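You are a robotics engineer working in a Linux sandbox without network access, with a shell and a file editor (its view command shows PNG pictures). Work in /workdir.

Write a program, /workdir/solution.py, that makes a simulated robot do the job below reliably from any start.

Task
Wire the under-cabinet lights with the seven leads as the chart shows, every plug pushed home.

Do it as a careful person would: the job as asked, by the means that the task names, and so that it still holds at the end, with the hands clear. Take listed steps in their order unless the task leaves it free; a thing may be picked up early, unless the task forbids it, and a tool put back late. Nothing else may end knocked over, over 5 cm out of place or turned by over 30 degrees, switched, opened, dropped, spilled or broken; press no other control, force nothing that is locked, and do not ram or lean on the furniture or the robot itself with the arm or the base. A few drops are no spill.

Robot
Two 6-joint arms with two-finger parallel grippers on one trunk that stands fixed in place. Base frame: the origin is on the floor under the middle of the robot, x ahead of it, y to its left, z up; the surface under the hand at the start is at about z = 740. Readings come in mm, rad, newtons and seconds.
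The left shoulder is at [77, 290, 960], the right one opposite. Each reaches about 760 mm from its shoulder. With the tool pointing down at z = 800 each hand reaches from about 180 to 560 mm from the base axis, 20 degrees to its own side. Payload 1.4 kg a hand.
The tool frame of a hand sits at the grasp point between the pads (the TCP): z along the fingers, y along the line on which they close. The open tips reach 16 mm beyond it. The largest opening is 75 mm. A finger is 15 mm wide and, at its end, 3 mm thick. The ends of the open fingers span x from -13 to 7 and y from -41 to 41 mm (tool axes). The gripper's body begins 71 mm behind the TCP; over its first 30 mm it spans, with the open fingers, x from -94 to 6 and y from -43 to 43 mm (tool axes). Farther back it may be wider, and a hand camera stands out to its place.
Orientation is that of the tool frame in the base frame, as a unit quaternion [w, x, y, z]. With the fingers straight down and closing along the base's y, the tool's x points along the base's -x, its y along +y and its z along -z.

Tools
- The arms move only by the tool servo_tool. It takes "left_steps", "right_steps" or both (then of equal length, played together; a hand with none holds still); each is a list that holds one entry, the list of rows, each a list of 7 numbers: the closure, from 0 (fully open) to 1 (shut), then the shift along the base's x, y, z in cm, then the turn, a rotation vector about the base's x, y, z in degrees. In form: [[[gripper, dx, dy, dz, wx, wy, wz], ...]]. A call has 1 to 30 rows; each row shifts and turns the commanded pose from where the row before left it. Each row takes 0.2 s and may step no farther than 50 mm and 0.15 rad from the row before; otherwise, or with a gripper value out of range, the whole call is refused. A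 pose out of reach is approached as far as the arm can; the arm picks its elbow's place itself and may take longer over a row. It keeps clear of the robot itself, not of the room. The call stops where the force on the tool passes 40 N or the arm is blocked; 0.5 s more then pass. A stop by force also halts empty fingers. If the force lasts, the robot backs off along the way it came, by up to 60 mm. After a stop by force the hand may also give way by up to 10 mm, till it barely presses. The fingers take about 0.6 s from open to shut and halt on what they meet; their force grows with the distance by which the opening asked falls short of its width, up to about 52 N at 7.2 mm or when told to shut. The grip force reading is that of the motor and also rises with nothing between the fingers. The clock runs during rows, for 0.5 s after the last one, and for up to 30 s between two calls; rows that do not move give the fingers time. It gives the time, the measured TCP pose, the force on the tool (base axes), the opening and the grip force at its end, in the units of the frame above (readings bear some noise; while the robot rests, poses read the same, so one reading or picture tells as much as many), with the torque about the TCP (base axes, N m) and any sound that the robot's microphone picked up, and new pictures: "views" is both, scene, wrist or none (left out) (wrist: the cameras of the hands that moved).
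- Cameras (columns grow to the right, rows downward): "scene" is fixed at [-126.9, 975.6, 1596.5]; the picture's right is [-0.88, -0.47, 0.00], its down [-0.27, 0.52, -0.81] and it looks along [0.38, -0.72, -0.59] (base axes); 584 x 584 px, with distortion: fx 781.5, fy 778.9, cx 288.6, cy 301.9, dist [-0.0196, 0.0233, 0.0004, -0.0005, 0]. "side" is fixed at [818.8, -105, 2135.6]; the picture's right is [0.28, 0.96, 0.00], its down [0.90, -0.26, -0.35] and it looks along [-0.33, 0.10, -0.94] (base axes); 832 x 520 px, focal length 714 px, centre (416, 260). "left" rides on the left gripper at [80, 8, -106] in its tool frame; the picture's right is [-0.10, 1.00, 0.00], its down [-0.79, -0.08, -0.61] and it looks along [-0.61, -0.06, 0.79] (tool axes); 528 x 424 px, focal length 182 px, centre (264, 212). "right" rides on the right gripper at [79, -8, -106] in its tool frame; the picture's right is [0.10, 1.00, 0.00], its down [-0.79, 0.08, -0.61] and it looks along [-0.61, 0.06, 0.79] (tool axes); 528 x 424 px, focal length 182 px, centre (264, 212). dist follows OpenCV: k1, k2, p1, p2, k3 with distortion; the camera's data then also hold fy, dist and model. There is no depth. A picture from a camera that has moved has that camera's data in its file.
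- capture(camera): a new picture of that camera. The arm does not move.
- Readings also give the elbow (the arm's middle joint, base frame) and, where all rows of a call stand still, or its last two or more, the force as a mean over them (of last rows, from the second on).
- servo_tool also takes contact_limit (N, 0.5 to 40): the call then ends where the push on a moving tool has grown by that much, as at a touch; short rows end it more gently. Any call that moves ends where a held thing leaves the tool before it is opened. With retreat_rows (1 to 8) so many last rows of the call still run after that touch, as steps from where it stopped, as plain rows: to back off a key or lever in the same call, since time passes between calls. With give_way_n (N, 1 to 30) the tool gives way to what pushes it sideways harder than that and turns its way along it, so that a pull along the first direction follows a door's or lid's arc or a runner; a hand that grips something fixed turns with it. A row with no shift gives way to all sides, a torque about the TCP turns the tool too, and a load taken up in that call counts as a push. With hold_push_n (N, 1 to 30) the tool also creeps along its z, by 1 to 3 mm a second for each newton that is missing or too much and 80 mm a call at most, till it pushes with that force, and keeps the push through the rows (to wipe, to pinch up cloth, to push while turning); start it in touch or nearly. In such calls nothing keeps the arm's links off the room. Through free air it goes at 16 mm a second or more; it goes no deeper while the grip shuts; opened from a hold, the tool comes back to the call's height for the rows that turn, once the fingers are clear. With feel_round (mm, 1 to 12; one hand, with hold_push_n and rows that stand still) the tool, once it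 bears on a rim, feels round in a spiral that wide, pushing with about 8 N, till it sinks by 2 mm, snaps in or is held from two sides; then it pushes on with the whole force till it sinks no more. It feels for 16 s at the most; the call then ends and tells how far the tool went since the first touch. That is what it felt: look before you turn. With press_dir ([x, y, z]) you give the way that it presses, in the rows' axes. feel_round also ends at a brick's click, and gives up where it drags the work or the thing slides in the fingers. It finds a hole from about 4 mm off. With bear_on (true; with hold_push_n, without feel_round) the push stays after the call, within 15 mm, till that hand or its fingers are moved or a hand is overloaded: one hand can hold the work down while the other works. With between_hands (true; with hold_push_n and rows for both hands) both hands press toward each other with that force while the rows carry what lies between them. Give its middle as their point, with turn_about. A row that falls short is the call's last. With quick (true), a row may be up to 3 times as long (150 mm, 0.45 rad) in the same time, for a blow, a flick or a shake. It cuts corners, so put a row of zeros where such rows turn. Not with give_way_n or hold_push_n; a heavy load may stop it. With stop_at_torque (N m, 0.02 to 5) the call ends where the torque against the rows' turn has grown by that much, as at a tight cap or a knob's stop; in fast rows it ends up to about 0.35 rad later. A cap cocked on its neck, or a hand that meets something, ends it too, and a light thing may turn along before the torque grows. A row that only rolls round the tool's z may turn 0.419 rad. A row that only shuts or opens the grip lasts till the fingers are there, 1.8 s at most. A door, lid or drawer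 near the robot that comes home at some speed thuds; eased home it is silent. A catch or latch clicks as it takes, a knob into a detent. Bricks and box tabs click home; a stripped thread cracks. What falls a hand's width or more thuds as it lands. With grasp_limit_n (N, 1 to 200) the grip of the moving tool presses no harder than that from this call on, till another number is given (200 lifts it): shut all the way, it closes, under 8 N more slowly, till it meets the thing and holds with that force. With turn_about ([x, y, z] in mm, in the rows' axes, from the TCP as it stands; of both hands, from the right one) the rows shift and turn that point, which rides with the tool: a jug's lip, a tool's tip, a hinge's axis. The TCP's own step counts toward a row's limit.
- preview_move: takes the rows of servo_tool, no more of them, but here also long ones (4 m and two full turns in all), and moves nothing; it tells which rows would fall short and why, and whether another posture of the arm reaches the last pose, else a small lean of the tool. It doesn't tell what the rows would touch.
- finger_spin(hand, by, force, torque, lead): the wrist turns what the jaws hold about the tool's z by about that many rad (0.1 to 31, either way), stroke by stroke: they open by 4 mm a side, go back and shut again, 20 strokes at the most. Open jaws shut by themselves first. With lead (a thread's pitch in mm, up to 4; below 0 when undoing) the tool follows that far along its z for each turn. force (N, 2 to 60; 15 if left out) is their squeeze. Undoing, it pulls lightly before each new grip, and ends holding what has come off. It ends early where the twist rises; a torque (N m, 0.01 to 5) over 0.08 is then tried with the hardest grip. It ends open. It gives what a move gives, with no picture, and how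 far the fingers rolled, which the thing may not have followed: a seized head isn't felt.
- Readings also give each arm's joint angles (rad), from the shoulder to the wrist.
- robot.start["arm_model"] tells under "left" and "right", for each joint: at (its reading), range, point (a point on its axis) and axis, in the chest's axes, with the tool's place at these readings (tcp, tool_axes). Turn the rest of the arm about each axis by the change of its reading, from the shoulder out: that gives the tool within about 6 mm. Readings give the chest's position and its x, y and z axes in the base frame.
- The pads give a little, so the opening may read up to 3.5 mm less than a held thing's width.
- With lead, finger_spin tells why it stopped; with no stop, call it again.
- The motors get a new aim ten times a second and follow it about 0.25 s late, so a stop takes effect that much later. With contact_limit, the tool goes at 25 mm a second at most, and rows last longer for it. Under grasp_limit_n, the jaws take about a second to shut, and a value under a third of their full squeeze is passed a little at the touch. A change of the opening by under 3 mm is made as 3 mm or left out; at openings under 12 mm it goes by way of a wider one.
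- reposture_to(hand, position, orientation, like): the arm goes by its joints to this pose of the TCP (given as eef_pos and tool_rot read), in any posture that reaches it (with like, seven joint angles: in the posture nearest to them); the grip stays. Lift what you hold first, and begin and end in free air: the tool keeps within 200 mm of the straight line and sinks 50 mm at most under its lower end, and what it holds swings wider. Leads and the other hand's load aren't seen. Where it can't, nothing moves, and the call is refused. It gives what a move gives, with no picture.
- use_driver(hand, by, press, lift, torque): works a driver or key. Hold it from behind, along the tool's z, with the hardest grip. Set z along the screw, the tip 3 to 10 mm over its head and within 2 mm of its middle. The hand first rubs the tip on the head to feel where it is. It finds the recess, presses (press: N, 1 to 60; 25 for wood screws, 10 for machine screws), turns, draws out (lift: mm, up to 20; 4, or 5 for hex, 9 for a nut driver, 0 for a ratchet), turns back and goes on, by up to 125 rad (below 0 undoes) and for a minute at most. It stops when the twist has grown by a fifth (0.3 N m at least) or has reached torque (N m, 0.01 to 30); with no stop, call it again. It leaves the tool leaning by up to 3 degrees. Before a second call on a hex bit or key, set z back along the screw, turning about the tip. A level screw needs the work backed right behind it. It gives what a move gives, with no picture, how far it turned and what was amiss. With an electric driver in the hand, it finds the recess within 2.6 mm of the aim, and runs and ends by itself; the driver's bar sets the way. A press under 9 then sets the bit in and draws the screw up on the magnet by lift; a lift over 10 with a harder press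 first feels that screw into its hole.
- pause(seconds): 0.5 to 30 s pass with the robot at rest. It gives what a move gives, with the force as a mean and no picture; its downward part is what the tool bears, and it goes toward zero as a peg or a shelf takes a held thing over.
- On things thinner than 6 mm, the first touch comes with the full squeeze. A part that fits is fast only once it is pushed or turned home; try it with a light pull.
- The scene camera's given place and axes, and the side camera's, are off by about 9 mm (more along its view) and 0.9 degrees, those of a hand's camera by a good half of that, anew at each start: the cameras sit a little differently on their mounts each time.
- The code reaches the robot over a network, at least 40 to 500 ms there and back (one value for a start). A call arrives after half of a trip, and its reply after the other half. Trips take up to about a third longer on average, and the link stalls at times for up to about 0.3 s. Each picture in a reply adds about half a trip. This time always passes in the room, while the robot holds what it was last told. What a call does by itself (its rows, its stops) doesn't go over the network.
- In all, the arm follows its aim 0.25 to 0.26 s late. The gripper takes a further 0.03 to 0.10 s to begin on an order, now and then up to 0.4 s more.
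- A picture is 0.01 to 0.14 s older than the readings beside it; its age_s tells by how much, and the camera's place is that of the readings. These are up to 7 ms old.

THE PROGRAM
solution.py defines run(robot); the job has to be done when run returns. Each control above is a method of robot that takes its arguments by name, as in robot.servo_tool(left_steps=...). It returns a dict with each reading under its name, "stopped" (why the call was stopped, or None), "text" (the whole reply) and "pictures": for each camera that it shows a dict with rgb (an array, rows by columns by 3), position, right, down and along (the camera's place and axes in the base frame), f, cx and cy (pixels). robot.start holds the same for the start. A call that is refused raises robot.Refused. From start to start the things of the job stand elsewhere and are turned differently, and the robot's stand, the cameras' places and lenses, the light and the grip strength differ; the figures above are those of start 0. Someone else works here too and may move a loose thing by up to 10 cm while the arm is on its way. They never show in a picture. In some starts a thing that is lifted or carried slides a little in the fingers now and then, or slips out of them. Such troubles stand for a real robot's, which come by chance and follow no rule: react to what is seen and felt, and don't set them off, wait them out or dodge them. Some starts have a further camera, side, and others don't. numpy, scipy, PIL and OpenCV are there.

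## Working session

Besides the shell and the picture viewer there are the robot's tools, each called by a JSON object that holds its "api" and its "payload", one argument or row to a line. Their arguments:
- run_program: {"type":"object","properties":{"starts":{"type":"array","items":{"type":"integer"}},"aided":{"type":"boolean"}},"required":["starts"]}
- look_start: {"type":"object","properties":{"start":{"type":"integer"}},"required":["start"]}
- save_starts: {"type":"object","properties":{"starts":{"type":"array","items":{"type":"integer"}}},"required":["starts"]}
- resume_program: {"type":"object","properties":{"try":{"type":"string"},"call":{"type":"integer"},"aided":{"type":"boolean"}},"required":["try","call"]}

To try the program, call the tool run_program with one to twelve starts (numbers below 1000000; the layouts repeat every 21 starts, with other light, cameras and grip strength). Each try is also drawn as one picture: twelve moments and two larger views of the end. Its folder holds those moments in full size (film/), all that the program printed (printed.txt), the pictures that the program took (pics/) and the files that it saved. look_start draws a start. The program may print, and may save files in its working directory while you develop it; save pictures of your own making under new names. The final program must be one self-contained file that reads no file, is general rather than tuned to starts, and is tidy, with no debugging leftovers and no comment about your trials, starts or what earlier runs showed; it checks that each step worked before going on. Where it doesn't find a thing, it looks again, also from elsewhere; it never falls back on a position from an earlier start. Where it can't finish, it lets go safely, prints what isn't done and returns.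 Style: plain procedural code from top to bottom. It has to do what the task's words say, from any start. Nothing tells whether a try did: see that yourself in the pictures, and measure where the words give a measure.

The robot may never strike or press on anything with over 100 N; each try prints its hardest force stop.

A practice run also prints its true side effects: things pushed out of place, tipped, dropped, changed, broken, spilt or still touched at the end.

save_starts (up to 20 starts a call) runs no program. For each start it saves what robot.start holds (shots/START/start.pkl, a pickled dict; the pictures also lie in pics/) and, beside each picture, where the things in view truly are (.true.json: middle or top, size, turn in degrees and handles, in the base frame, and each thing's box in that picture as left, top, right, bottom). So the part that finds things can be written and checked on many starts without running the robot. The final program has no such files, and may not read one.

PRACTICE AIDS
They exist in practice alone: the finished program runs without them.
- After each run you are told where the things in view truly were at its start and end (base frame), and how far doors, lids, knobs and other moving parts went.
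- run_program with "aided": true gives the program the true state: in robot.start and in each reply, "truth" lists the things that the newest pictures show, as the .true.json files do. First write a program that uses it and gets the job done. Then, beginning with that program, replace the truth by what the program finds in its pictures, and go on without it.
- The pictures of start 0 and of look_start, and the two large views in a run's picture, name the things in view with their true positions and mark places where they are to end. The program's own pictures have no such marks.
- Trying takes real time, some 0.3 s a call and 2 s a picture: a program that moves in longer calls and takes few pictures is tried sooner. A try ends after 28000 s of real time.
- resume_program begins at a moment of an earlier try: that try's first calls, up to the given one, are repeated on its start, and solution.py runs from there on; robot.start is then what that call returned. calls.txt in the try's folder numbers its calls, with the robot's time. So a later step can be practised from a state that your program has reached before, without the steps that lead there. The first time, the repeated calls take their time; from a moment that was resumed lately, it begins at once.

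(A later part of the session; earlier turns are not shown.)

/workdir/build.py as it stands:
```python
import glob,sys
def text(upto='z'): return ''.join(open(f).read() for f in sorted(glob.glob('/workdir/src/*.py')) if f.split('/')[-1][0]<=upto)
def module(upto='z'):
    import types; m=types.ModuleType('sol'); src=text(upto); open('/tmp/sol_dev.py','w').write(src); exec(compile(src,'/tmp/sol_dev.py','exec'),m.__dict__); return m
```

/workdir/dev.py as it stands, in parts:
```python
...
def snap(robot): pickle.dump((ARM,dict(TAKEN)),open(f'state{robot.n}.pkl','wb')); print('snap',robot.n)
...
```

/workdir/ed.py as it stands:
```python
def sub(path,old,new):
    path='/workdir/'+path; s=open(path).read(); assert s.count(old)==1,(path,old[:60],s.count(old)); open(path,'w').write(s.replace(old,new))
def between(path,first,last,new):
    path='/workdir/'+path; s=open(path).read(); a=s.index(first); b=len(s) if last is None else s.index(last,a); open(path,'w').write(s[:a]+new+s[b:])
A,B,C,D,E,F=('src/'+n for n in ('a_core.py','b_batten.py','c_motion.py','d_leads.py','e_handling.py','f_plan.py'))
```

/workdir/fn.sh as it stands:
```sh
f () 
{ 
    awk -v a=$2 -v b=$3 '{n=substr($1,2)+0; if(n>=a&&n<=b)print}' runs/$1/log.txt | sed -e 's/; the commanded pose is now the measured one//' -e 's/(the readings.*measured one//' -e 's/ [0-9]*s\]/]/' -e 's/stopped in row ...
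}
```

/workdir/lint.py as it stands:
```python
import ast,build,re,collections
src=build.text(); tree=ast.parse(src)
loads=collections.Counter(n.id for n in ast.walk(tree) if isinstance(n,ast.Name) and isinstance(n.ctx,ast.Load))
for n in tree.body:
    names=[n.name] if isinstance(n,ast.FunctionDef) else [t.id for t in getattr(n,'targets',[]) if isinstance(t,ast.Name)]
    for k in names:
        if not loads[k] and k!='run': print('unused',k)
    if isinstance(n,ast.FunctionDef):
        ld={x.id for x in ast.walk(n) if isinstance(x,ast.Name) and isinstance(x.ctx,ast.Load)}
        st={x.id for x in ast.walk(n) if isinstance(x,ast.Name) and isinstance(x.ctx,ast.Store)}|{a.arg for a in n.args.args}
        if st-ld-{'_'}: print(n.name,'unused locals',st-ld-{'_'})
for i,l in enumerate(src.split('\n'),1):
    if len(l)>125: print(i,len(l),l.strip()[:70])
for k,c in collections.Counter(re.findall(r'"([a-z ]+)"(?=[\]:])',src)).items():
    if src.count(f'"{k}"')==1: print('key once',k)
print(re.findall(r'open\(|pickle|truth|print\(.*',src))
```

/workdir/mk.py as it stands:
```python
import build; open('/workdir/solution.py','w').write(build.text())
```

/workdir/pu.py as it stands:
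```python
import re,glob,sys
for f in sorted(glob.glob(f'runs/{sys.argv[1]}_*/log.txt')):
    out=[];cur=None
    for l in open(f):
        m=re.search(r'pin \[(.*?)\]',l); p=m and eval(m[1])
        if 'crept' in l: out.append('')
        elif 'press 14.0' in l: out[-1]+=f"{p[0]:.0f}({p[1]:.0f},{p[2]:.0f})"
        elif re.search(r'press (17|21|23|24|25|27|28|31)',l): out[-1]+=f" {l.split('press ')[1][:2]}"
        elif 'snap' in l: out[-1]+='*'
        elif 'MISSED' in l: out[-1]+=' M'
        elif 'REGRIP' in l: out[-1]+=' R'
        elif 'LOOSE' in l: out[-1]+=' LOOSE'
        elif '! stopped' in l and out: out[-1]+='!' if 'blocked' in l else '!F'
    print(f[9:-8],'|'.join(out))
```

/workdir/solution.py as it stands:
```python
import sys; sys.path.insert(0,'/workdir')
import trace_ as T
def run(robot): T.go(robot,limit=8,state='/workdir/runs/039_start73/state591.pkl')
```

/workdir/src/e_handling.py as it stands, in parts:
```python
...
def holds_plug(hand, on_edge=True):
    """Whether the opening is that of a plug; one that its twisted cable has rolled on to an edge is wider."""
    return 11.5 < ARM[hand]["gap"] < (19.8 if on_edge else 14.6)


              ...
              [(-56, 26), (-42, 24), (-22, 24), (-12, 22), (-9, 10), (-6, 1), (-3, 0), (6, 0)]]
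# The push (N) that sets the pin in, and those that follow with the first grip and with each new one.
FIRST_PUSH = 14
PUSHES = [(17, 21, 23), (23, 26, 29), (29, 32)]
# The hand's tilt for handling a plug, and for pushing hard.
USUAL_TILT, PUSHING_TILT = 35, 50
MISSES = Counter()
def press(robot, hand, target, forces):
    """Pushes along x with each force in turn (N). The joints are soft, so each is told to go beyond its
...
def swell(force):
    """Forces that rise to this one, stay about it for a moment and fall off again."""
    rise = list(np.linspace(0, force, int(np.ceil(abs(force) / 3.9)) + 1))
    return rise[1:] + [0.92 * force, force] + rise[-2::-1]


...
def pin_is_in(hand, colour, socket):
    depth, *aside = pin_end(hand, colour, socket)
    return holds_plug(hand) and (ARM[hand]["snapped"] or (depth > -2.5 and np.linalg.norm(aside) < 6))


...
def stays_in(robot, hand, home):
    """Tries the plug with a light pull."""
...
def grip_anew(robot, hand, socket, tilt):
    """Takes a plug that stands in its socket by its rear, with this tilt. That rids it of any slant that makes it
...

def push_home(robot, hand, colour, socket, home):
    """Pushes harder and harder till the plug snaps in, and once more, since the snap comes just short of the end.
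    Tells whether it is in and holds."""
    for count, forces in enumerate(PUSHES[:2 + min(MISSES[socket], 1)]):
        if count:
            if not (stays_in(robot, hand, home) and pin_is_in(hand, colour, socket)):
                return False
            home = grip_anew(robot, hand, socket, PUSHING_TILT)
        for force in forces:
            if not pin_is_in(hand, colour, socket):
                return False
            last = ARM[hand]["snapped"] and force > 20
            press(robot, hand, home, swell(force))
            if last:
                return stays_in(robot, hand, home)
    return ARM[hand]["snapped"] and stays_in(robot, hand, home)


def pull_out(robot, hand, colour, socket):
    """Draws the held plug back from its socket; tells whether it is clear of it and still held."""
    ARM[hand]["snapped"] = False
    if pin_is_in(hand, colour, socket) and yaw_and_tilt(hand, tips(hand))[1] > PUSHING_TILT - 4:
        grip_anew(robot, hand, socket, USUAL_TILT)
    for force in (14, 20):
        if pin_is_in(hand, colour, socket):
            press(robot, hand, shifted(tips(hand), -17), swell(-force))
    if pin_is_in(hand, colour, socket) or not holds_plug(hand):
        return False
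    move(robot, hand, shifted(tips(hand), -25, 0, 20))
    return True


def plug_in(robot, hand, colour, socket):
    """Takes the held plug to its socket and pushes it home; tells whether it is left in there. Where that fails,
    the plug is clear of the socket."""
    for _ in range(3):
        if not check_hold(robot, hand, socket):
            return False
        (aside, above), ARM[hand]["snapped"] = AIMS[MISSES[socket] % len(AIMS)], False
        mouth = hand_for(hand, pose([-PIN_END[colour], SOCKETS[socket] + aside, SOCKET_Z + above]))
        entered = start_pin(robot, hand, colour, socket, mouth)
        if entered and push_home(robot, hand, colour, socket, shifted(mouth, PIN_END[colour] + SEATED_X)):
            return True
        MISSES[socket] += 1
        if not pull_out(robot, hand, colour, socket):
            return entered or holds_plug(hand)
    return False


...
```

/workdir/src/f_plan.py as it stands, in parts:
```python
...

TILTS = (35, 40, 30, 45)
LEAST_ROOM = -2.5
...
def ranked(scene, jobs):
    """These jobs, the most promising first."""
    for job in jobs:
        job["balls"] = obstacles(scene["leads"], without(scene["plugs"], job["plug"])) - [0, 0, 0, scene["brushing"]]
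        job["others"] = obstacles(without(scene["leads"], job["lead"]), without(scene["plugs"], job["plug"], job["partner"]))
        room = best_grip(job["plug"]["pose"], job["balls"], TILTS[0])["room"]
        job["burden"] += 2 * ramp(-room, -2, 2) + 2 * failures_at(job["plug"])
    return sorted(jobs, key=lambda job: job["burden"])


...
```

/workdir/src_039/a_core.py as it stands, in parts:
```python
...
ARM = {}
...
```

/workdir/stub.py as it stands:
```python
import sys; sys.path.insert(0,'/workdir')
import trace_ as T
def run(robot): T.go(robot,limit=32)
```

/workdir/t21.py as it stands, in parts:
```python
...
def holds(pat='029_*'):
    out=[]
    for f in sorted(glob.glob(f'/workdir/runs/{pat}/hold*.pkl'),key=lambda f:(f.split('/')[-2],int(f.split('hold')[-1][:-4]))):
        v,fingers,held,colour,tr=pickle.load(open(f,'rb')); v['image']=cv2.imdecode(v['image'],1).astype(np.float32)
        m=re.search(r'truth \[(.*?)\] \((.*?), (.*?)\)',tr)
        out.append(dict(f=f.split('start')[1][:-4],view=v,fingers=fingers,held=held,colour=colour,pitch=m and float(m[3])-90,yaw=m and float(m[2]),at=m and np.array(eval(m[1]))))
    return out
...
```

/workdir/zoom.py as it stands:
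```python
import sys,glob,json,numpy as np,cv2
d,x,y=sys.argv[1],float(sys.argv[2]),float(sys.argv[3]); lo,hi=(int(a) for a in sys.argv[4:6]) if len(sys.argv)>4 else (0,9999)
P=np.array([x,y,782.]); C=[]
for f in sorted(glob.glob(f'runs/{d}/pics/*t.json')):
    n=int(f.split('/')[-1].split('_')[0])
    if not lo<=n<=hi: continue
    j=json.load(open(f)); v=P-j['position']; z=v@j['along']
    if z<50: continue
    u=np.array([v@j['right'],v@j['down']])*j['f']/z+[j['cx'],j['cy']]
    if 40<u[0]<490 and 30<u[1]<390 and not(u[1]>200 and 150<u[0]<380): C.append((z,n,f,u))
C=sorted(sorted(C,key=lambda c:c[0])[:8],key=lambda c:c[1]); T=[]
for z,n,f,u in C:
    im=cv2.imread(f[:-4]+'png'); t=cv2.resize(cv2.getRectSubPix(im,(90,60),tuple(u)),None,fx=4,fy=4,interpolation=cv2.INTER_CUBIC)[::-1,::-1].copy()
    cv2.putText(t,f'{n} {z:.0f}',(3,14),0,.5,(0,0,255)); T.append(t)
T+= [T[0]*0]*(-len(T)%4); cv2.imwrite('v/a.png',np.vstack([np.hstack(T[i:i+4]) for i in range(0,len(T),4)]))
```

View /workdir/v/a.png

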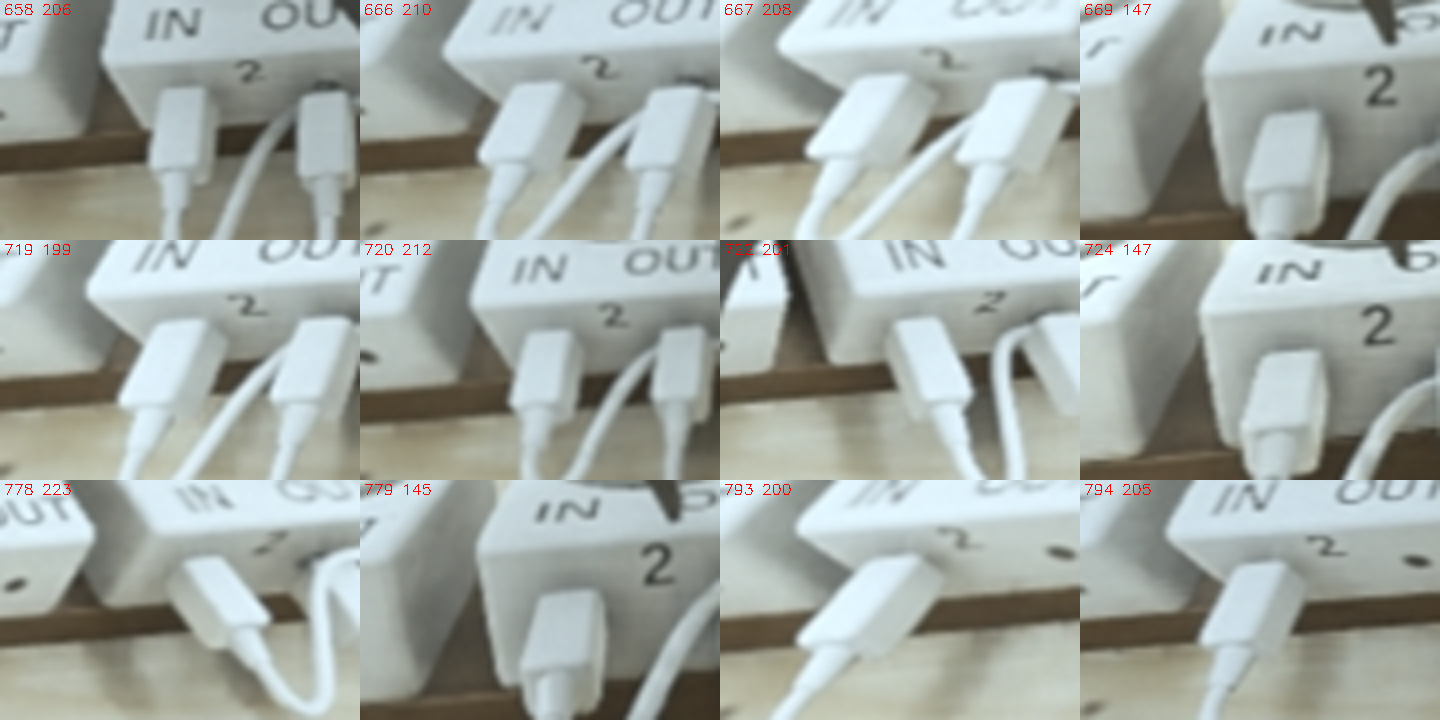

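```bash
cd /workdir && cat > /tmp/e3.py <<'EOF'
from ed import *
sub(E,'''PUSHES = [(17, 21, 23), (23, 26, 29), (29, 32)]
''','''PUSHES = [(17, 21, 23), (22, 26), (26, 29), (29, 31)]
''')
sub(E,'''# The push (N) that sets the pin in, and those that follow with the first grip and with each new one.
FIRST_PUSH = 14
''','''# The pushes (N) that set the pin in and that follow the snap; those between, with the first grip and each new one.
FIRST_PUSH, LAST_PUSH = 14, 23
''')
between(E,'def push_home(','def pull_out(','''def push_home(robot, hand, colour, socket, home):
    """Pushes harder and harder till the plug snaps in, and once more, since the snap comes just short of the end.
    The hardest pushes wait till fresh tries have failed, as a cable may be in the way. Tells whether it is in and holds."""
    for count, forces in enumerate(PUSHES[:2 + MISSES[socket] // 2]):
        if count:
            if not (stays_in(robot, hand, home) and pin_is_in(hand, colour, socket)):
                return False
            home = grip_anew(robot, hand, socket, PUSHING_TILT)
        for force in forces:
            if not ARM[hand]["snapped"] and pin_is_in(hand, colour, socket):
                press(robot, hand, home, swell(force))
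        if ARM[hand]["snapped"] or not pin_is_in(hand, colour, socket):
            break
    if not (ARM[hand]["snapped"] and holds_plug(hand)):
        return False
    press(robot, hand, home, swell(LAST_PUSH))
    return stays_in(robot, hand, home)


''')
EOF
PYTHONPATH=/workdir python /tmp/e3.py && python lint.py | grep -v 'key once'; grep -n 'swell(PUSHES' src/e_handling.py; cp stub.py solution.py; sed -i 's/limit=32/limit=45/' stub.py solution.py
```

```text
['print("Not done: the batten with the lights wasn\'t found; no lead is plugged in.")', 'print(f"Not done: the {colour} lead from {first} to {second}.")']
355:            press(robot, hand, grip_anew(robot, hand, socket, PUSHING_TILT), swell(PUSHES[1][-1]))
```

{"api": "run_program", "payload": {
  "starts": [77,48,73,80,81,82,84,85],
  "aided": false
}}

```text
start 77: the program ran to its end; ended at 1376 s after 540 calls; force stops 0; side effects: none; picture: runs/043_start77/film.png
truly, at the start (base frame, mm): white lead middle [321.0, 316.0, 743.0]; white plug middle [408.0, 373.0, 747.0], turned -74.0 degrees; white plug middle [425.0, 315.0, 747.0], turned -74.0 degrees; white lead middle [307.0, 205.0, 743.0]; white plug middle [395.0, 265.0, 747.0], turned -72.0 degrees; white plug middle [412.0, 207.0, 747.0], turned -72.0 degrees; blue lead middle [294.0, 111.0, 744.0]; blue plug middle [403.0, 146.0, 747.0], turned -84.0 degrees; blue plug middle [393.0, 101.0, 747.0], turned -79.0 degrees; white lead middle [325.0, 40.0, 744.0]; white plug middle [430.0, 32.0, 747.0], turned -109.0 degrees; white plug middle [406.0, -24.0, 747.0], turned -111.0 degrees; white lead middle [308.0, -45.0, 743.0]; white plug middle [410.0, -75.0, 747.0], turned -124.0 degrees; white plug middle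 [377.0, -125.0, 747.0], turned -124.0 degrees; black lead middle [317.0, -223.0, 743.0]
truly, at the end (base frame, mm): white lead middle [403.0, 364.0, 761.0]; white plug middle [497.0, 430.0, 782.0], turned -90.0 degrees; white plug middle [497.0, 293.0, 782.0], turned -90.0 degrees; white lead middle [411.0, 223.0, 764.0]; white plug middle [497.0, 333.0, 782.0], turned -90.0 degrees; white plug middle [497.0, 115.0, 782.0], turned -91.0 degrees; blue lead middle [473.0, -3.0, 772.0]; blue plug middle [499.0, 35.0, 782.0], turned -89.0 degrees; blue plug middle [498.0, -92.0, 782.0], turned -90.0 degrees; white lead middle [460.0, -46.0, 772.0]; white plug middle [497.0, -5.0, 782.0], turned -89.0 degrees; white plug middle [496.0, -175.0, 782.0], turned -93.0 degrees; white lead middle [398.0, -247.0, 761.0]; white plug middle [497.0, -216.0, 782.0], turned -90.0 degrees; white plug middle [497.0, -273.0, 782.0], turned -90.0 degrees; black lead middle [398.0, 140.0, 761.0]
taken 14 scenes 17 real 2280

start 48: the program ran to its end; ended at 1310 s after 535 calls; force stops 0; side effects: none; picture: runs/043_start48/film.png
truly, at the start (base frame, mm): white lead middle [301.0, 315.0, 743.0]; white plug middle [378.0, 385.0, 747.0], turned -64.0 degrees; white plug middle [404.0, 331.0, 747.0], turned -64.0 degrees; white lead middle [405.0, 204.0, 743.0]; white plug middle [478.0, 282.0, 747.0], turned -60.0 degrees; white plug middle [507.0, 229.0, 747.0], turned -60.0 degrees; blue lead middle [362.0, 141.0, 744.0]; blue plug middle [469.0, 170.0, 747.0], turned -91.0 degrees; blue plug middle [468.0, 109.0, 747.0], turned -93.0 degrees; white lead middle [413.0, 27.0, 744.0]; white plug middle [513.0, 53.0, 747.0], turned -91.0 degrees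; white plug middle [512.0, -4.0, 747.0], turned -92.0 degrees; white lead middle [396.0, -25.0, 744.0]; white plug middle [500.0, -48.0, 747.0], turned -119.0 degrees; white plug middle [470.0, -100.0, 747.0], turned -120.0 degrees; black lead middle [384.0, -270.0, 743.0]
truly, at the end (base frame, mm): white lead middle [453.0, 361.0, 761.0]; white plug middle [546.0, 430.0, 781.0], turned -91.0 degrees; white plug middle [547.0, 293.0, 782.0], turned -90.0 degrees; white lead middle [462.0, 223.0, 760.0]; white plug middle [547.0, 333.0, 782.0], turned -90.0 degrees; white plug middle [547.0, 115.0, 782.0], turned -91.0 degrees; blue lead middle [448.0, -29.0, 761.0]; blue plug middle [549.0, 35.0, 782.0], turned -90.0 degrees; blue plug middle [549.0, -92.0, 782.0], turned -90.0 degrees; white lead middle [456.0, -88.0, 761.0]; white plug middle [547.0, -5.0, 782.0], turned -90.0 degrees; white plug middle [547.0, -176.0, 782.0], turned -90.0 degrees; white lead middle [448.0, -247.0, 761.0]; white plug middle [547.0, -216.0, 782.0], turned -91.0 degrees; white plug middle [547.0, -273.0, 782.0], turned -90.0 degrees; black lead middle [450.0, 156.0, 761.0]
taken 14 scenes 20 real 1985

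start 73: the program ran to its end; ended at 1176 s after 485 calls; force stops 0; side effects: none; picture: runs/043_start73/film.png
truly, at the start (base frame, mm): white lead middle [315.0, 401.0, 743.0]; white plug middle [418.0, 384.0, 747.0], turned -116.0 degrees; white plug middle [391.0, 330.0, 747.0], turned -116.0 degrees; white lead middle [263.0, 252.0, 743.0]; white plug middle [366.0, 277.0, 747.0], turned -93.0 degrees; white plug middle [362.0, 217.0, 747.0], turned -93.0 degrees; blue lead middle [302.0, 176.0, 743.0]; blue plug middle [417.0, 168.0, 747.0], turned -124.0 degrees; blue plug middle [383.0, 118.0, 747.0], turned -124.0 degrees; white lead middle [279.0, -5.0, 743.0]; white plug middle [383.0, -1.0, 747.0], turned -105.0 degrees; white plug middle [368.0, -59.0, 747.0], turned -105.0 degrees; white lead middle [349.0, -83.0, 743.0]; white plug middle [457.0, -65.0, 747.0], turned -128.0 degrees; white plug middle [420.0, -112.0, 747.0], turned -128.0 degrees; black lead middle [259.0, -290.0, 743.0]
truly, at the end (base frame, mm): white lead middle [415.0, 226.0, 761.0]; white plug middle [497.0, 333.0, 782.0], turned -89.0 degrees; white plug middle [497.0, 115.0, 782.0], turned -90.0 degrees; white lead middle [401.0, 360.0, 760.0]; white plug middle [497.0, 430.0, 782.0], turned -90.0 degrees; white plug middle [497.0, 293.0, 782.0], turned -90.0 degrees; blue lead middle [399.0, -40.0, 761.0]; blue plug middle [499.0, 35.0, 782.0], turned -90.0 degrees; blue plug middle [499.0, -92.0, 782.0], turned -90.0 degrees; white lead middle [406.0, -88.0, 761.0]; white plug middle [497.0, -5.0, 782.0], turned -90.0 degrees; white plug middle [497.0, -176.0, 782.0], turned -90.0 degrees; white lead middle [420.0, -292.0, 767.0];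 white plug middle [497.0, -216.0, 782.0], turned -89.0 degrees; white plug middle [497.0, -273.0, 782.0], turned -90.0 degrees; black lead middle [398.0, 139.0, 760.0]
taken 14 scenes 18 real 1814

start 80: the program ran to its end; ended at 1269 s after 534 calls; force stops 0; side effects: none; picture: runs/043_start80/film.png
truly, at the start (base frame, mm): white lead middle [324.0, 329.0, 743.0]; white plug middle [419.0, 373.0, 747.0], turned -81.0 degrees; white plug middle [428.0, 314.0, 747.0], turned -81.0 degrees; white lead middle [361.0, 177.0, 745.0]; white plug middle [438.0, 258.0, 747.0], turned -58.0 degrees; white plug middle [455.0, 204.0, 747.0], turned -54.0 degrees; blue lead middle [380.0, 127.0, 744.0]; blue plug middle [491.0, 139.0, 747.0], turned -99.0 degrees; blue plug middle [478.0, 79.0, 747.0], turned -100.0 degrees; white lead middle [366.0, 63.0, 744.0]; white plug middle [466.0, 35.0, 747.0], turned -121.0 degrees; white plug middle [435.0, -16.0, 747.0], turned -124.0 degrees; white lead middle [342.0, -152.0, 743.0]; white plug middle [437.0, -104.0, 747.0], turned -80.0 degrees; white plug middle [447.0, -163.0, 747.0], turned -80.0 degrees; black lead middle [311.0, -290.0, 743.0]
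truly, at the end (base frame, mm): white lead middle [453.0, 363.0, 761.0]; white plug middle [547.0, 430.0, 782.0], turned -89.0 degrees; white plug middle [547.0, 293.0, 782.0], turned -90.0 degrees; white lead middle [480.0, 240.0, 770.0]; white plug middle [547.0, 333.0, 782.0], turned -90.0 degrees; white plug middle [546.0, 116.0, 782.0], turned -92.0 degrees; blue lead middle [449.0, -34.0, 760.0]; blue plug middle [549.0, 35.0, 782.0], turned -89.0 degrees; blue plug middle [549.0, -92.0, 782.0], turned -90.0 degrees; white lead middle [457.0, -86.0, 761.0]; white plug middle [547.0, -5.0, 782.0], turned -90.0 degrees; white plug middle [547.0, -176.0, 782.0], turned -90.0 degrees; white lead middle [448.0, -247.0, 761.0]; white plug middle [547.0, -216.0, 781.0], turned -90.0 degrees; white plug middle [546.0, -273.0, 782.0], turned -90.0 degrees; black lead middle [448.0, 138.0, 761.0]
taken 14 scenes 19 real 1999

start 81: the program ran to its end; ended at 1488 s after 540 calls; force stops 0; side effects: none; picture: runs/043_start81/film.png
truly, at the start (base frame, mm): white lead middle [328.0, 393.0, 743.0]; white plug middle [433.0, 398.0, 747.0], turned -104.0 degrees; white plug middle [418.0, 339.0, 747.0], turned -104.0 degrees; white lead middle [357.0, 270.0, 743.0]; white plug middle [459.0, 299.0, 747.0], turned -91.0 degrees; white plug middle [458.0, 239.0, 747.0], turned -91.0 degrees; blue lead middle [331.0, 171.0, 743.0]; blue plug middle [440.0, 182.0, 747.0], turned -100.0 degrees; blue plug middle [429.0, 123.0, 747.0], turned -100.0 degrees; white lead middle [411.0, 46.0, 743.0]; white plug middle [510.0, 79.0, 747.0], turned -88.0 degrees; white plug middle [512.0, 19.0, 747.0], turned -88.0 degrees; white lead middle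 [322.0, -134.0, 743.0]; white plug middle [425.0, -110.0, 747.0], turned -94.0 degrees; white plug middle [421.0, -170.0, 747.0], turned -94.0 degrees; black lead middle [392.0, -322.0, 745.0]
truly, at the end (base frame, mm): white lead middle [465.0, 223.0, 760.0]; white plug middle [547.0, 333.0, 782.0], turned -90.0 degrees; white plug middle [547.0, 115.0, 782.0], turned -90.0 degrees; white lead middle [451.0, 360.0, 761.0]; white plug middle [547.0, 430.0, 782.0], turned -90.0 degrees; white plug middle [547.0, 293.0, 782.0], turned -90.0 degrees; blue lead middle [448.0, -32.0, 761.0]; blue plug middle [549.0, 35.0, 782.0], turned -90.0 degrees; blue plug middle [549.0, -92.0, 782.0], turned -90.0 degrees; white lead middle [456.0, -92.0, 761.0]; white plug middle [547.0, -5.0, 782.0], turned -89.0 degrees; white plug middle [547.0, -176.0, 782.0], turned -90.0 degrees; white lead middle [448.0, -248.0, 761.0]; white plug middle [547.0, -216.0, 782.0], turned -89.0 degrees; white plug middle [547.0, -273.0, 782.0], turned -90.0 degrees; black lead middle [464.0, 140.0, 764.0]
taken 14 scenes 24 real 2144

start 82: the program ran to its end; ended at 1206 s after 490 calls; force stops 0; side effects: none; picture: runs/043_start82/film.png
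truly, at the start (base frame, mm): white lead middle [313.0, 259.0, 743.0]; white plug middle [416.0, 251.0, 747.0], turned -111.0 degrees; white plug middle [395.0, 195.0, 747.0], turned -111.0 degrees; white lead middle [336.0, 117.0, 743.0]; white plug middle [439.0, 91.0, 747.0], turned -120.0 degrees; white plug middle [409.0, 40.0, 747.0], turned -120.0 degrees; blue lead middle [419.0, 11.0, 744.0]; blue plug middle [506.0, 84.0, 747.0], turned -97.0 degrees; blue plug middle [499.0, 25.0, 747.0], turned -97.0 degrees; white lead middle [400.0, -77.0, 743.0]; white plug middle [503.0, -86.0, 747.0], turned -112.0 degrees; white plug middle [481.0, -141.0, 747.0], turned -112.0 degrees; white lead middle [348.0, -270.0, 743.0]; white plug middle [452.0, -248.0, 747.0], turned -95.0 degrees; white plug middle [447.0, -308.0, 747.0], turned -95.0 degrees; black lead middle [382.0, -383.0, 743.0]
truly, at the end (base frame, mm): white lead middle [453.0, 210.0, 761.0]; white plug middle [547.0, 280.0, 782.0], turned -90.0 degrees; white plug middle [547.0, 143.0, 782.0], turned -90.0 degrees; white lead middle [462.0, 74.0, 761.0]; white plug middle [547.0, 183.0, 782.0], turned -90.0 degrees; white plug middle [547.0, -35.0, 782.0], turned -91.0 degrees; blue lead middle [459.0, -210.0, 763.0]; blue plug middle [549.0, -115.0, 782.0], turned -90.0 degrees; blue plug middle [549.0, -242.0, 782.0], turned -90.0 degrees; white lead middle [457.0, -242.0, 760.0]; white plug middle [547.0, -155.0, 782.0], turned -90.0 degrees; white plug middle [547.0, -326.0, 782.0], turned -90.0 degrees; white lead middle [448.0, -396.0, 761.0]; white plug middle [547.0, -366.0, 782.0], turned -91.0 degrees; white plug middle [547.0, -423.0, 782.0], turned -90.0 degrees; black lead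 middle [464.0, -5.0, 764.0]
taken 14 scenes 18 real 1910

start 84: the program ran to its end; ended at 1266 s after 521 calls; force stops 0; side effects: none; picture: runs/043_start84/film.png
truly, at the start (base frame, mm): white lead middle [345.0, 400.0, 743.0]; white plug middle [448.0, 386.0, 747.0], turned -115.0 degrees; white plug middle [423.0, 331.0, 747.0], turned -115.0 degrees; white lead middle [290.0, 206.0, 743.0]; white plug middle [383.0, 259.0, 747.0], turned -77.0 degrees; white plug middle [396.0, 200.0, 747.0], turned -77.0 degrees; blue lead middle [327.0, 79.0, 745.0]; blue plug middle [416.0, 145.0, 747.0], turned -68.0 degrees; blue plug middle [437.0, 90.0, 748.0], turned -70.0 degrees; white lead middle [340.0, 64.0, 766.0]; white plug middle [437.0, 22.0, 747.0], turned -15.0 degrees; white plug middle [363.0, -28.0, 750.0], turned -76.0 degrees; white lead middle [313.0, -108.0, 743.0]; white plug middle [418.0, -124.0, 747.0], turned -116.0 degrees; white plug middle [392.0, -178.0, 747.0], turned -115.0 degrees; black lead middle [285.0, -267.0, 743.0]
truly, at the end (base frame, mm): white lead middle [403.0, 364.0, 760.0]; white plug middle [497.0, 430.0, 782.0], turned -90.0 degrees; white plug middle [497.0, 293.0, 782.0], turned -90.0 degrees; white lead middle [422.0, 231.0, 765.0]; white plug middle [497.0, 333.0, 782.0], turned -90.0 degrees; white plug middle [496.0, 116.0, 782.0], turned -92.0 degrees; blue lead middle [398.0, -31.0, 760.0]; blue plug middle [499.0, 35.0, 782.0], turned -90.0 degrees; blue plug middle [499.0, -92.0, 782.0], turned -90.0 degrees; white lead middle [407.0, -89.0, 765.0]; white plug middle [497.0, -5.0, 782.0], turned -94.0 degrees; white plug middle [497.0, -176.0, 782.0], turned -81.0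 degrees; white lead middle [398.0, -248.0, 761.0]; white plug middle [496.0, -216.0, 781.0], turned -90.0 degrees; white plug middle [497.0, -273.0, 782.0], turned -90.0 degrees; black lead middle [413.0, 148.0, 770.0]
taken 14 scenes 20 real 1905

start 85: the program ran to its end; ended at 1140 s after 461 calls; force stops 0; side effects: none; picture: runs/043_start85/film.png
truly, at the start (base frame, mm): white lead middle [305.0, 324.0, 743.0]; white plug middle [407.0, 348.0, 747.0], turned -93.0 degrees; white plug middle [403.0, 288.0, 747.0], turned -93.0 degrees; white lead middle [282.0, 95.0, 743.0]; white plug middle [375.0, 146.0, 747.0], turned -78.0 degrees; white plug middle [387.0, 87.0, 747.0], turned -78.0 degrees; blue lead middle [405.0, 94.0, 745.0]; blue plug middle [515.0, 110.0, 747.0], turned -101.0 degrees; blue plug middle [504.0, 50.0, 747.0], turned -101.0 degrees; white lead middle [391.0, 9.0, 743.0]; white plug middle [494.0, -8.0, 747.0], turned -116.0 degrees; white plug middle [468.0, -62.0, 747.0], turned -116.0 degrees; white lead middle [397.0, -192.0, 743.0]; white plug middle [500.0, -171.0, 747.0], turned -95.0 degrees; white plug middle [495.0, -230.0, 747.0], turned -95.0 degrees; black lead middle [275.0, -215.0, 742.0]
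truly, at the end (base frame, mm): white lead middle [453.0, 309.0, 761.0]; white plug middle [547.0, 380.0, 782.0], turned -89.0 degrees; white plug middle [547.0, 243.0, 782.0], turned -90.0 degrees; white lead middle [461.0, 172.0, 764.0]; white plug middle [547.0, 283.0, 782.0], turned -89.0 degrees; white plug middle [546.0, 65.0, 782.0], turned -90.0 degrees; blue lead middle [448.0, -83.0, 760.0]; blue plug middle [549.0, -15.0, 782.0], turned -90.0 degrees; blue plug middle [549.0, -142.0, 782.0], turned -90.0 degrees; white lead middle [457.0, -139.0, 761.0]; white plug middle [547.0, -55.0, 782.0], turned -90.0 degrees; white plug middle [547.0, -226.0, 782.0], turned -90.0 degrees; white lead middle [448.0, -297.0, 761.0]; white plug middle [547.0, -266.0, 782.0], turned -90.0 degrees; white plug middle [547.0, -323.0, 782.0], turned -90.0 degrees; black lead middle [448.0, 89.0, 761.0]
taken 14 scenes 18 real 1747
```

```bash
cd /workdir; sed -i 's/press (17|21|23|24|25|27|28|31)/press (17|21|22|23|24|25|26|27|28|29|31)/' pu.py; python pu.py 043 | sed 's/([-0-9,]*)//g' | cut -c1-330; grep -h 'SHORT\|LOST\|TAKE BACK\|Traceback\|BAD HOLD\|FAILED\|pulled out False\|OUT OF REACH\|IN THE WAY\|draw_out' runs/043_*/log.txt | cut -c1-140 | head -50
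```

```text
start48 1 17 21 23 R* 22 23|3 17* 21 23|5* 17 23|3 17 21 23 R 22* 26 23|1* 17 23|2 17 21* 23 23|6 17* 21 23|5 17 21* 23 23|4* 17 23|2 17 21 23 R 22* 26 23|3 17 21 23 R 22* 26 23|5* 17 23|2 17* 21 23|2* 17 23
start73 2 17 21* 23 23|2 17 21* 23 23|4* 17 23|4* 17 23| M|*5 23|2 17* 21 23|6* 17 23|7* 17 23|2 17 21 23 R* 22 23|1* 17 23|*6 23|3* 17 23|2* 17 23|6* 17 23
start77 2* 17 23|1 17 21* 23 23|4* 17 23|2 17 21 23 R 22* 26 23|3* 17 23|-0 17 21* 23 23|0 17* 21 23|2 17* 21 23|4 17 21* 23 23|4 17 21 23 R 22 26 R|6 17 21 23 R 22 26 R|4 17* 21 23|4* 17 23|3 17 21* 23 23|2 17 21 23 R* 22 23|3 17 21 23 R 22* 26 23
start80 2* 17 23|2 17 21 23 R* 22 23|3* 17 23|2 17 21 23 R 22* 26 23|1 17 21* 23 23|2* 17 23|2* 17 23|2 17* 21 23|5* 17 23|6 17* 21 23|2 17 21 23 R* 22 23|4* 17 23|4* 17 23|4 17 21 23 R 22 26 R|2 17 21* 23 23
start81 1 17* 21 23|3* 17 23|2 17* 21 23|2* 17 23|5* 17 23|0 17 21* 23 23|4 17* 21 23|6* 17 23|1* 17 23|2 17* 21 23|1 17 21* 23 23|4* 17 23|2* 17 23|6 17* 21 23
start82 3* 17 23|2 17 21* 23 23|4* 17 23|2* 17 23|4* 17 23|2 17 21* 23 23|3* 17 23| M| M| M|3* 17 23|6* 17 23|6 17 21* 23 23|4* 17 23|0 17 21* 23 23|3* 17 23|4* 17 23
start84 3* 17 23|2 17* 21 23|2 17 21 23 R* 22 23|*5 23|1 17 21* 23 23|1* 17 23|2* 17 23|1 17 21 23 R* 22 23|6 17 21 23 R* 22 23|6 17* 21 23|1 17* 21 23|5* 17 23|-1 17* 21 23|4 17 21 23 R* 22 23
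start85 3 17* 21 23|*6 23|2 17 21 23 R 22* 26 23|3* 17 23|3* 17 23|5* 17 23|*6 23|2 17 21* 23 23|6 17* 21 23|4 17 21 23 R 22* 26 23|3 17* 21 23|5 17* 21 23|0* 17 23|4* 17 23
[499 1228s] JOB draw_out (-58,47,6 -9d s1.29 t0.41) True
[493 1173s]   BAD HOLD
[493 1173s]   plug_in driver DC FAILED
[260 715s]   take right {'tilt': 35.0, 'flip': 0.0, 'shift': 6.0, 'height': 3.0, 'gap': 21.0, 'room': 3.5, 'worth': -0.6} gap 27.0 FAILED
[407 1123s]   IN THE WAY right [-105.4, -571.8, 13.8] ypr [-156.1, -36.6, 179.1]
[409 1126s]   take right {'tilt': 35.0, 'flip': 0.0, 'shift': -2.0, 'height': 3.0, 'gap': 27.0, 'room': 4.0, 'worth': 4.0} gap 33.5 FAILED
[421 1160s]   IN THE WAY right [-117.3, -570.8, 15.5] ypr [170.5, -1.1, -179.7]
[423 1162s]   take right {'tilt': 0.0, 'flip': 180.0, 'shift': 6.0, 'height': 6.5, 'gap': 27.0, 'room': 4.0, 'worth': -0.8} gap 33.5 FAILED
[494 1369s] JOB draw_out (-111,92,9 103d s1.38 t0.18) True
[514 1425s]   OUT OF REACH n: row 2 (row 2: joint 6 at its end (1 is at the shoulder); short by 6.0 mm and 0.035 rad)
[262 651s]   plug_in hub B FAILED
[432 1051s]   OUT OF REACH an: row 19 (row 19: the arm would meet the robot's body; short by 11.0 mm and 0.0 rad)
[449 1089s]   BAD HOLD
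[449 1089s]   plug_in driver DC FAILED
[477 1164s] JOB draw_out (-55,82,7 3d s1.13 t0.18) True
[242 601s] JOB draw_out (-40,-81,7 15d s1.41 t0.34) True
```

```bash
cd /workdir && . ./fn.sh && f 043_start81 240 265 170 | grep -v 'settled\|!  taken'; echo ...; f 043_start81 398 450 170 | grep -v '!  taken' | head -50; echo; f 043_start82 232 285 170 | grep -v 'settled\|!  taken' | head -40
```

```text
[241]     crept pin [2.3, -1.4, -0.3] ypr [-0.2, -0.6, -0.5] 
[242]     press 14.0 -2.5 pin [5.5, 1.8, -0.5] ypr [0.0, 1.2, 0.6]
[243]   !  heard: snap
[243]     press 17.0 0.0 pin [12.5, -0.8, -0.1] ypr [0.0, 0.6, -0.1]
[244]     press 23.0 0.0 pin [11.5, 0.8, -0.4] ypr [-0.0, 0.6, 0.1]
[245]     press -2 -4 pin [9.8, 2.0, -0.5] ypr [0.6, -0.2, 0.0]
[246]     press 0 0 pin [10.9, 1.1, -0.2] ypr [0.2, 0.1, -0.1]
[246]   plug_in hub SWITCH ok
[255] SCENE 10  
[255] JOB black (-89,-585,7 -14d s0.85 t0.91) -> driver DC b3.9 lift
[256]     fit share 0.05 moved [-0.0, -0.5, 0.0, 0.1, -0.0, 0.3] [-88.6, -585.4, 7.4] ypr [-14.2, 0.2, -0.4] 
[258]     fit share 0.02 moved [-0.1, -0.8, 0.0, -0.0, 0.0, 0.5] [-88.7, -585.7, 7.4] ypr [-14.0, 0.2, -0.5] 
[260]   take right {'tilt': 35.0, 'flip': 0.0, 'shift': 6.0, 'height': 3.0, 'gap': 21.0, 'room': 3.5, 'worth': -0.6} gap 27.0 FAILED
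...
[402] SCENE 16 bla?  
[402] JOB black (-103,-570,7 24d s1.10 t0.59) -> driver DC b4.6 lift
[403]     fit share 0.46 moved [-0.3, -1.1, -0.3, 1.5, 0.4, 0.9] [-103.7, -571.4, 6.7] ypr [24.7, 0.8, 0.9] 
[407]   lagging [[-0.3, 1.1, -27.7]]
[407]     settled 11.1 [0.0, 0.4, 11.1]
[407]   IN THE WAY right [-105.4, -571.8, 13.8] ypr [-156.1, -36.6, 179.1]
[409]   take right {'tilt': 35.0, 'flip': 0.0, 'shift': -2.0, 'height': 3.0, 'gap': 27.0, 'room': 4.0, 'worth': 4.0} gap 33.5 FAILED
[416] SCENE 17  bla (-117,-569,6 170d s0.83 t0.71)-(-94,-575,7 45d s0.72 t0.01) c110 m999
[416] JOB black (-117,-569,6 170d s0.83 t0.71) -> driver DC b6.5 lift
[417]     fit share 0.39 moved [3.0, -1.0, 0.1, 0.3, -0.0, 0.8] [-114.1, -570.4, 5.7] ypr [170.4, -0.5, 2.0] 
[421]   lagging [[-4.9, 2.5, -23.6]]
[421]     settled 10.8 [2.7, -1.4, 10.4]
[421]   IN THE WAY right [-117.3, -570.8, 15.5] ypr [170.5, -1.1, -179.7]
[423]   take right {'tilt': 0.0, 'flip': 180.0, 'shift': 6.0, 'height': 6.5, 'gap': 27.0, 'room': 4.0, 'worth': -0.8} gap 33.5 FAILED
[430] SCENE 18  
[430] JOB black (-109,-557,7 31d s0.86 t0.70) -> driver DC b5.0 lift
[431]     fit share 0.58 moved [-0.4, -0.9, -0.2, 2.0, 0.4, 0.8] [-109.7, -557.6, 7.0] ypr [31.7, 0.2, -1.3] 
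[436]     settled 1.1 [-0.2, 0.3, -1.1]
[437]     closed right [-111.3, -558.6, 2.0] ypr [-148.5, -35.3, -180.0]
[437]   take right {'tilt': 35.0, 'flip': 0.0, 'shift': -2.0, 'height': 3.0, 'gap': 21.0, 'room': -2.1, 'worth': -3.0} [-4.5, 0.0, -3.0] ang 35.1
[437]   landing [-140.0, 3.3, 7.0] ypr [-45.0, -0.0, 0.0]
[440]   lay [-135.0, 63.3, 7.0] ypr [0.0, -0.0, 0.0]

[234]     closed right [-107.9, -147.7, 2.9] ypr [-145.4, -34.8, 179.9]
[234]   take right {'tilt': 35.0, 'flip': 0.0, 'shift': -5.0, 'height': 3.0, 'gap': 27.0, 'room': 4.0, 'worth': 4.0} [-6.8, 0.0, -0.4] ang 35.0
[235]     hold [-6.8, 0.0, -0.4] ang 35.0 -> [-6.4, 0.0, 0.1] ang 37.5 [-130.6, -61.3, 55.2] ypr [0.1, -32.4, -0.2] 
[241]     crept pin [-1.5, -1.1, -4.0] ypr [-0.1, -1.6, -0.2] 
[241]   MISSED
[242]     press 0.0 -14.0 pin [-22.1, -2.5, -11.0] ypr [0.4, -2.8, -0.5]
[243]   pulled out True
[244]     hold [-6.4, 0.0, 0.1] ang 37.5 -> [-6.4, 0.0, 0.1] ang 37.5 [-127.7, -59.9, 56.3] ypr [0.4, -29.7, -0.2] 
[251]     crept pin [-1.9, -1.8, -5.1] ypr [0.2, -1.6, -0.4] 
[251]   MISSED
[252]     press 0.0 -14.0 pin [-19.9, -3.2, -9.1] ypr [0.3, -2.1, -0.7]
[253]   pulled out True
[254]     hold [-6.4, 0.0, 0.1] ang 37.5 -> [-6.4, 0.0, 0.1] ang 37.0 [-129.2, -59.8, 56.4] ypr [0.4, -29.3, -0.2] 
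[260]     crept pin [-0.3, -0.3, -1.1] ypr [0.5, -1.2, -0.2] 
[260]   MISSED
[261]     press 0.0 -14.0 pin [-20.8, -1.3, -9.9] ypr [0.9, -2.4, -0.4]
[262]   pulled out True
[262]   plug_in hub B FAILED
[262]   lay [-110.0, -63.3, 7.0] ypr [0.0, -0.0, 0.0]
[273] SCENE 10  whi (-103,-63,7 37d s1.49 t0.57)-3 IN c16 m745
[273] JOB white (-103,-63,7 37d s1.49 t0.57) -> hub B b0.0
[274]     fit share 0.86 moved [-1.3, -1.1, 0.1, -0.3, -0.1, 0.2] [-104.8, -63.9, 7.4] ypr [37.6, -1.2, 2.1] 
[279]     closed right [-108.1, -67.2, 2.8] ypr [-142.3, -34.0, -179.8]
[279]   take right {'tilt': 35.0, 'flip': 0.0, 'shift': -5.0, 'height': 3.0, 'gap': 27.0, 'room': 4.0, 'worth': 4.0} [-6.4, 0.0, -1.2] ang 35.2
[280]     hold [-6.4, 0.0, -1.2] ang 35.2 -> [-6.3, 0.0, -1.0] ang 37.2 [-129.9, -61.1, 55.2] ypr [0.3, -32.1, 0.1] 
```

```bash
cd /workdir && python zoom.py 043_start81 460 -520 250 450 && ls runs/043_start81/film | head -20
```

```text
00_0s.png
01_36s.png
02_102s.png
03_158s.png
04_226s.png
05_333s.png
06_521s.png
07_722s.png
08_898s.png
09_1055s.png
10_1304s.png
11_1488s.png
```

View /workdir/v/a.png

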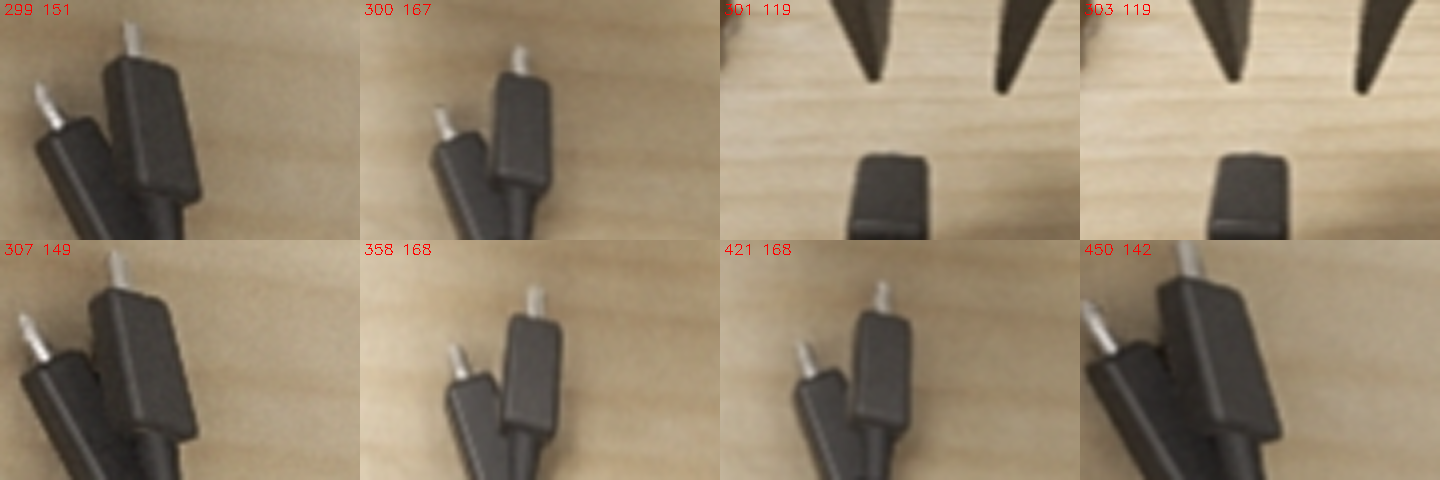

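```bash
cd /workdir && cat > /tmp/e4.py <<'EOF'
from ed import *
sub(F,'TILTS = (35, 40, 30, 45)','TILTS = (USUAL_TILT, 40, 30, 45)')
sub(F,'job["balls"], TILTS[0])','job["balls"], USUAL_TILT)')
sub(E,'''# The pushes (N) that set the pin in and that follow the snap; those between, with the first grip and each new one.
FIRST_PUSH, LAST_PUSH = 14, 23
''','''# The push (N) that sets the pin in, and the one that follows the snap.
FIRST_PUSH, LAST_PUSH = 14, 23
# The pushes that are to bring the snap: with the first grip, and with each new one.
''')
sub(E,'''    """Pushes harder and harder till the plug snaps in, and once more, since the snap comes just short of the end.
    The hardest pushes wait till fresh tries have failed, as a cable may be in the way. Tells whether it is in and holds."""''','''    """Pushes harder and harder till the plug snaps in, and once more, since the snap comes just short of the end.
    The hardest pushes wait till it has been set in afresh, as a cable may be caught before it.
    Tells whether it is in and holds."""''')
sub(E,'''    """Takes the held plug to its socket and pushes it home; tells whether it is left in there. Where that fails,
    the plug is clear of the socket."""''','''    """Takes the held plug to its socket and pushes it home; where it doesn't go home, it is drawn out again.
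    Tells whether the plug is left in the socket."""''')
EOF
PYTHONPATH=/workdir python /tmp/e4.py && python lint.py | grep -v 'key once' && python mk.py && python -c "import ast;ast.parse(open('solution.py').read())" && wc solution.py && grep -n 'import\|open(' solution.py && cp solution.py sol_044.py
```

```text
['print("Not done: the batten with the lights wasn\'t found; no lead is plugged in.")', 'print(f"Not done: the {colour} lead from {first} to {second}.")']
 1788 11832 91844 solution.py
6:from collections import Counter
8:import cv2
9:import numpy as np
10:from scipy.spatial.transform import Rotation
```

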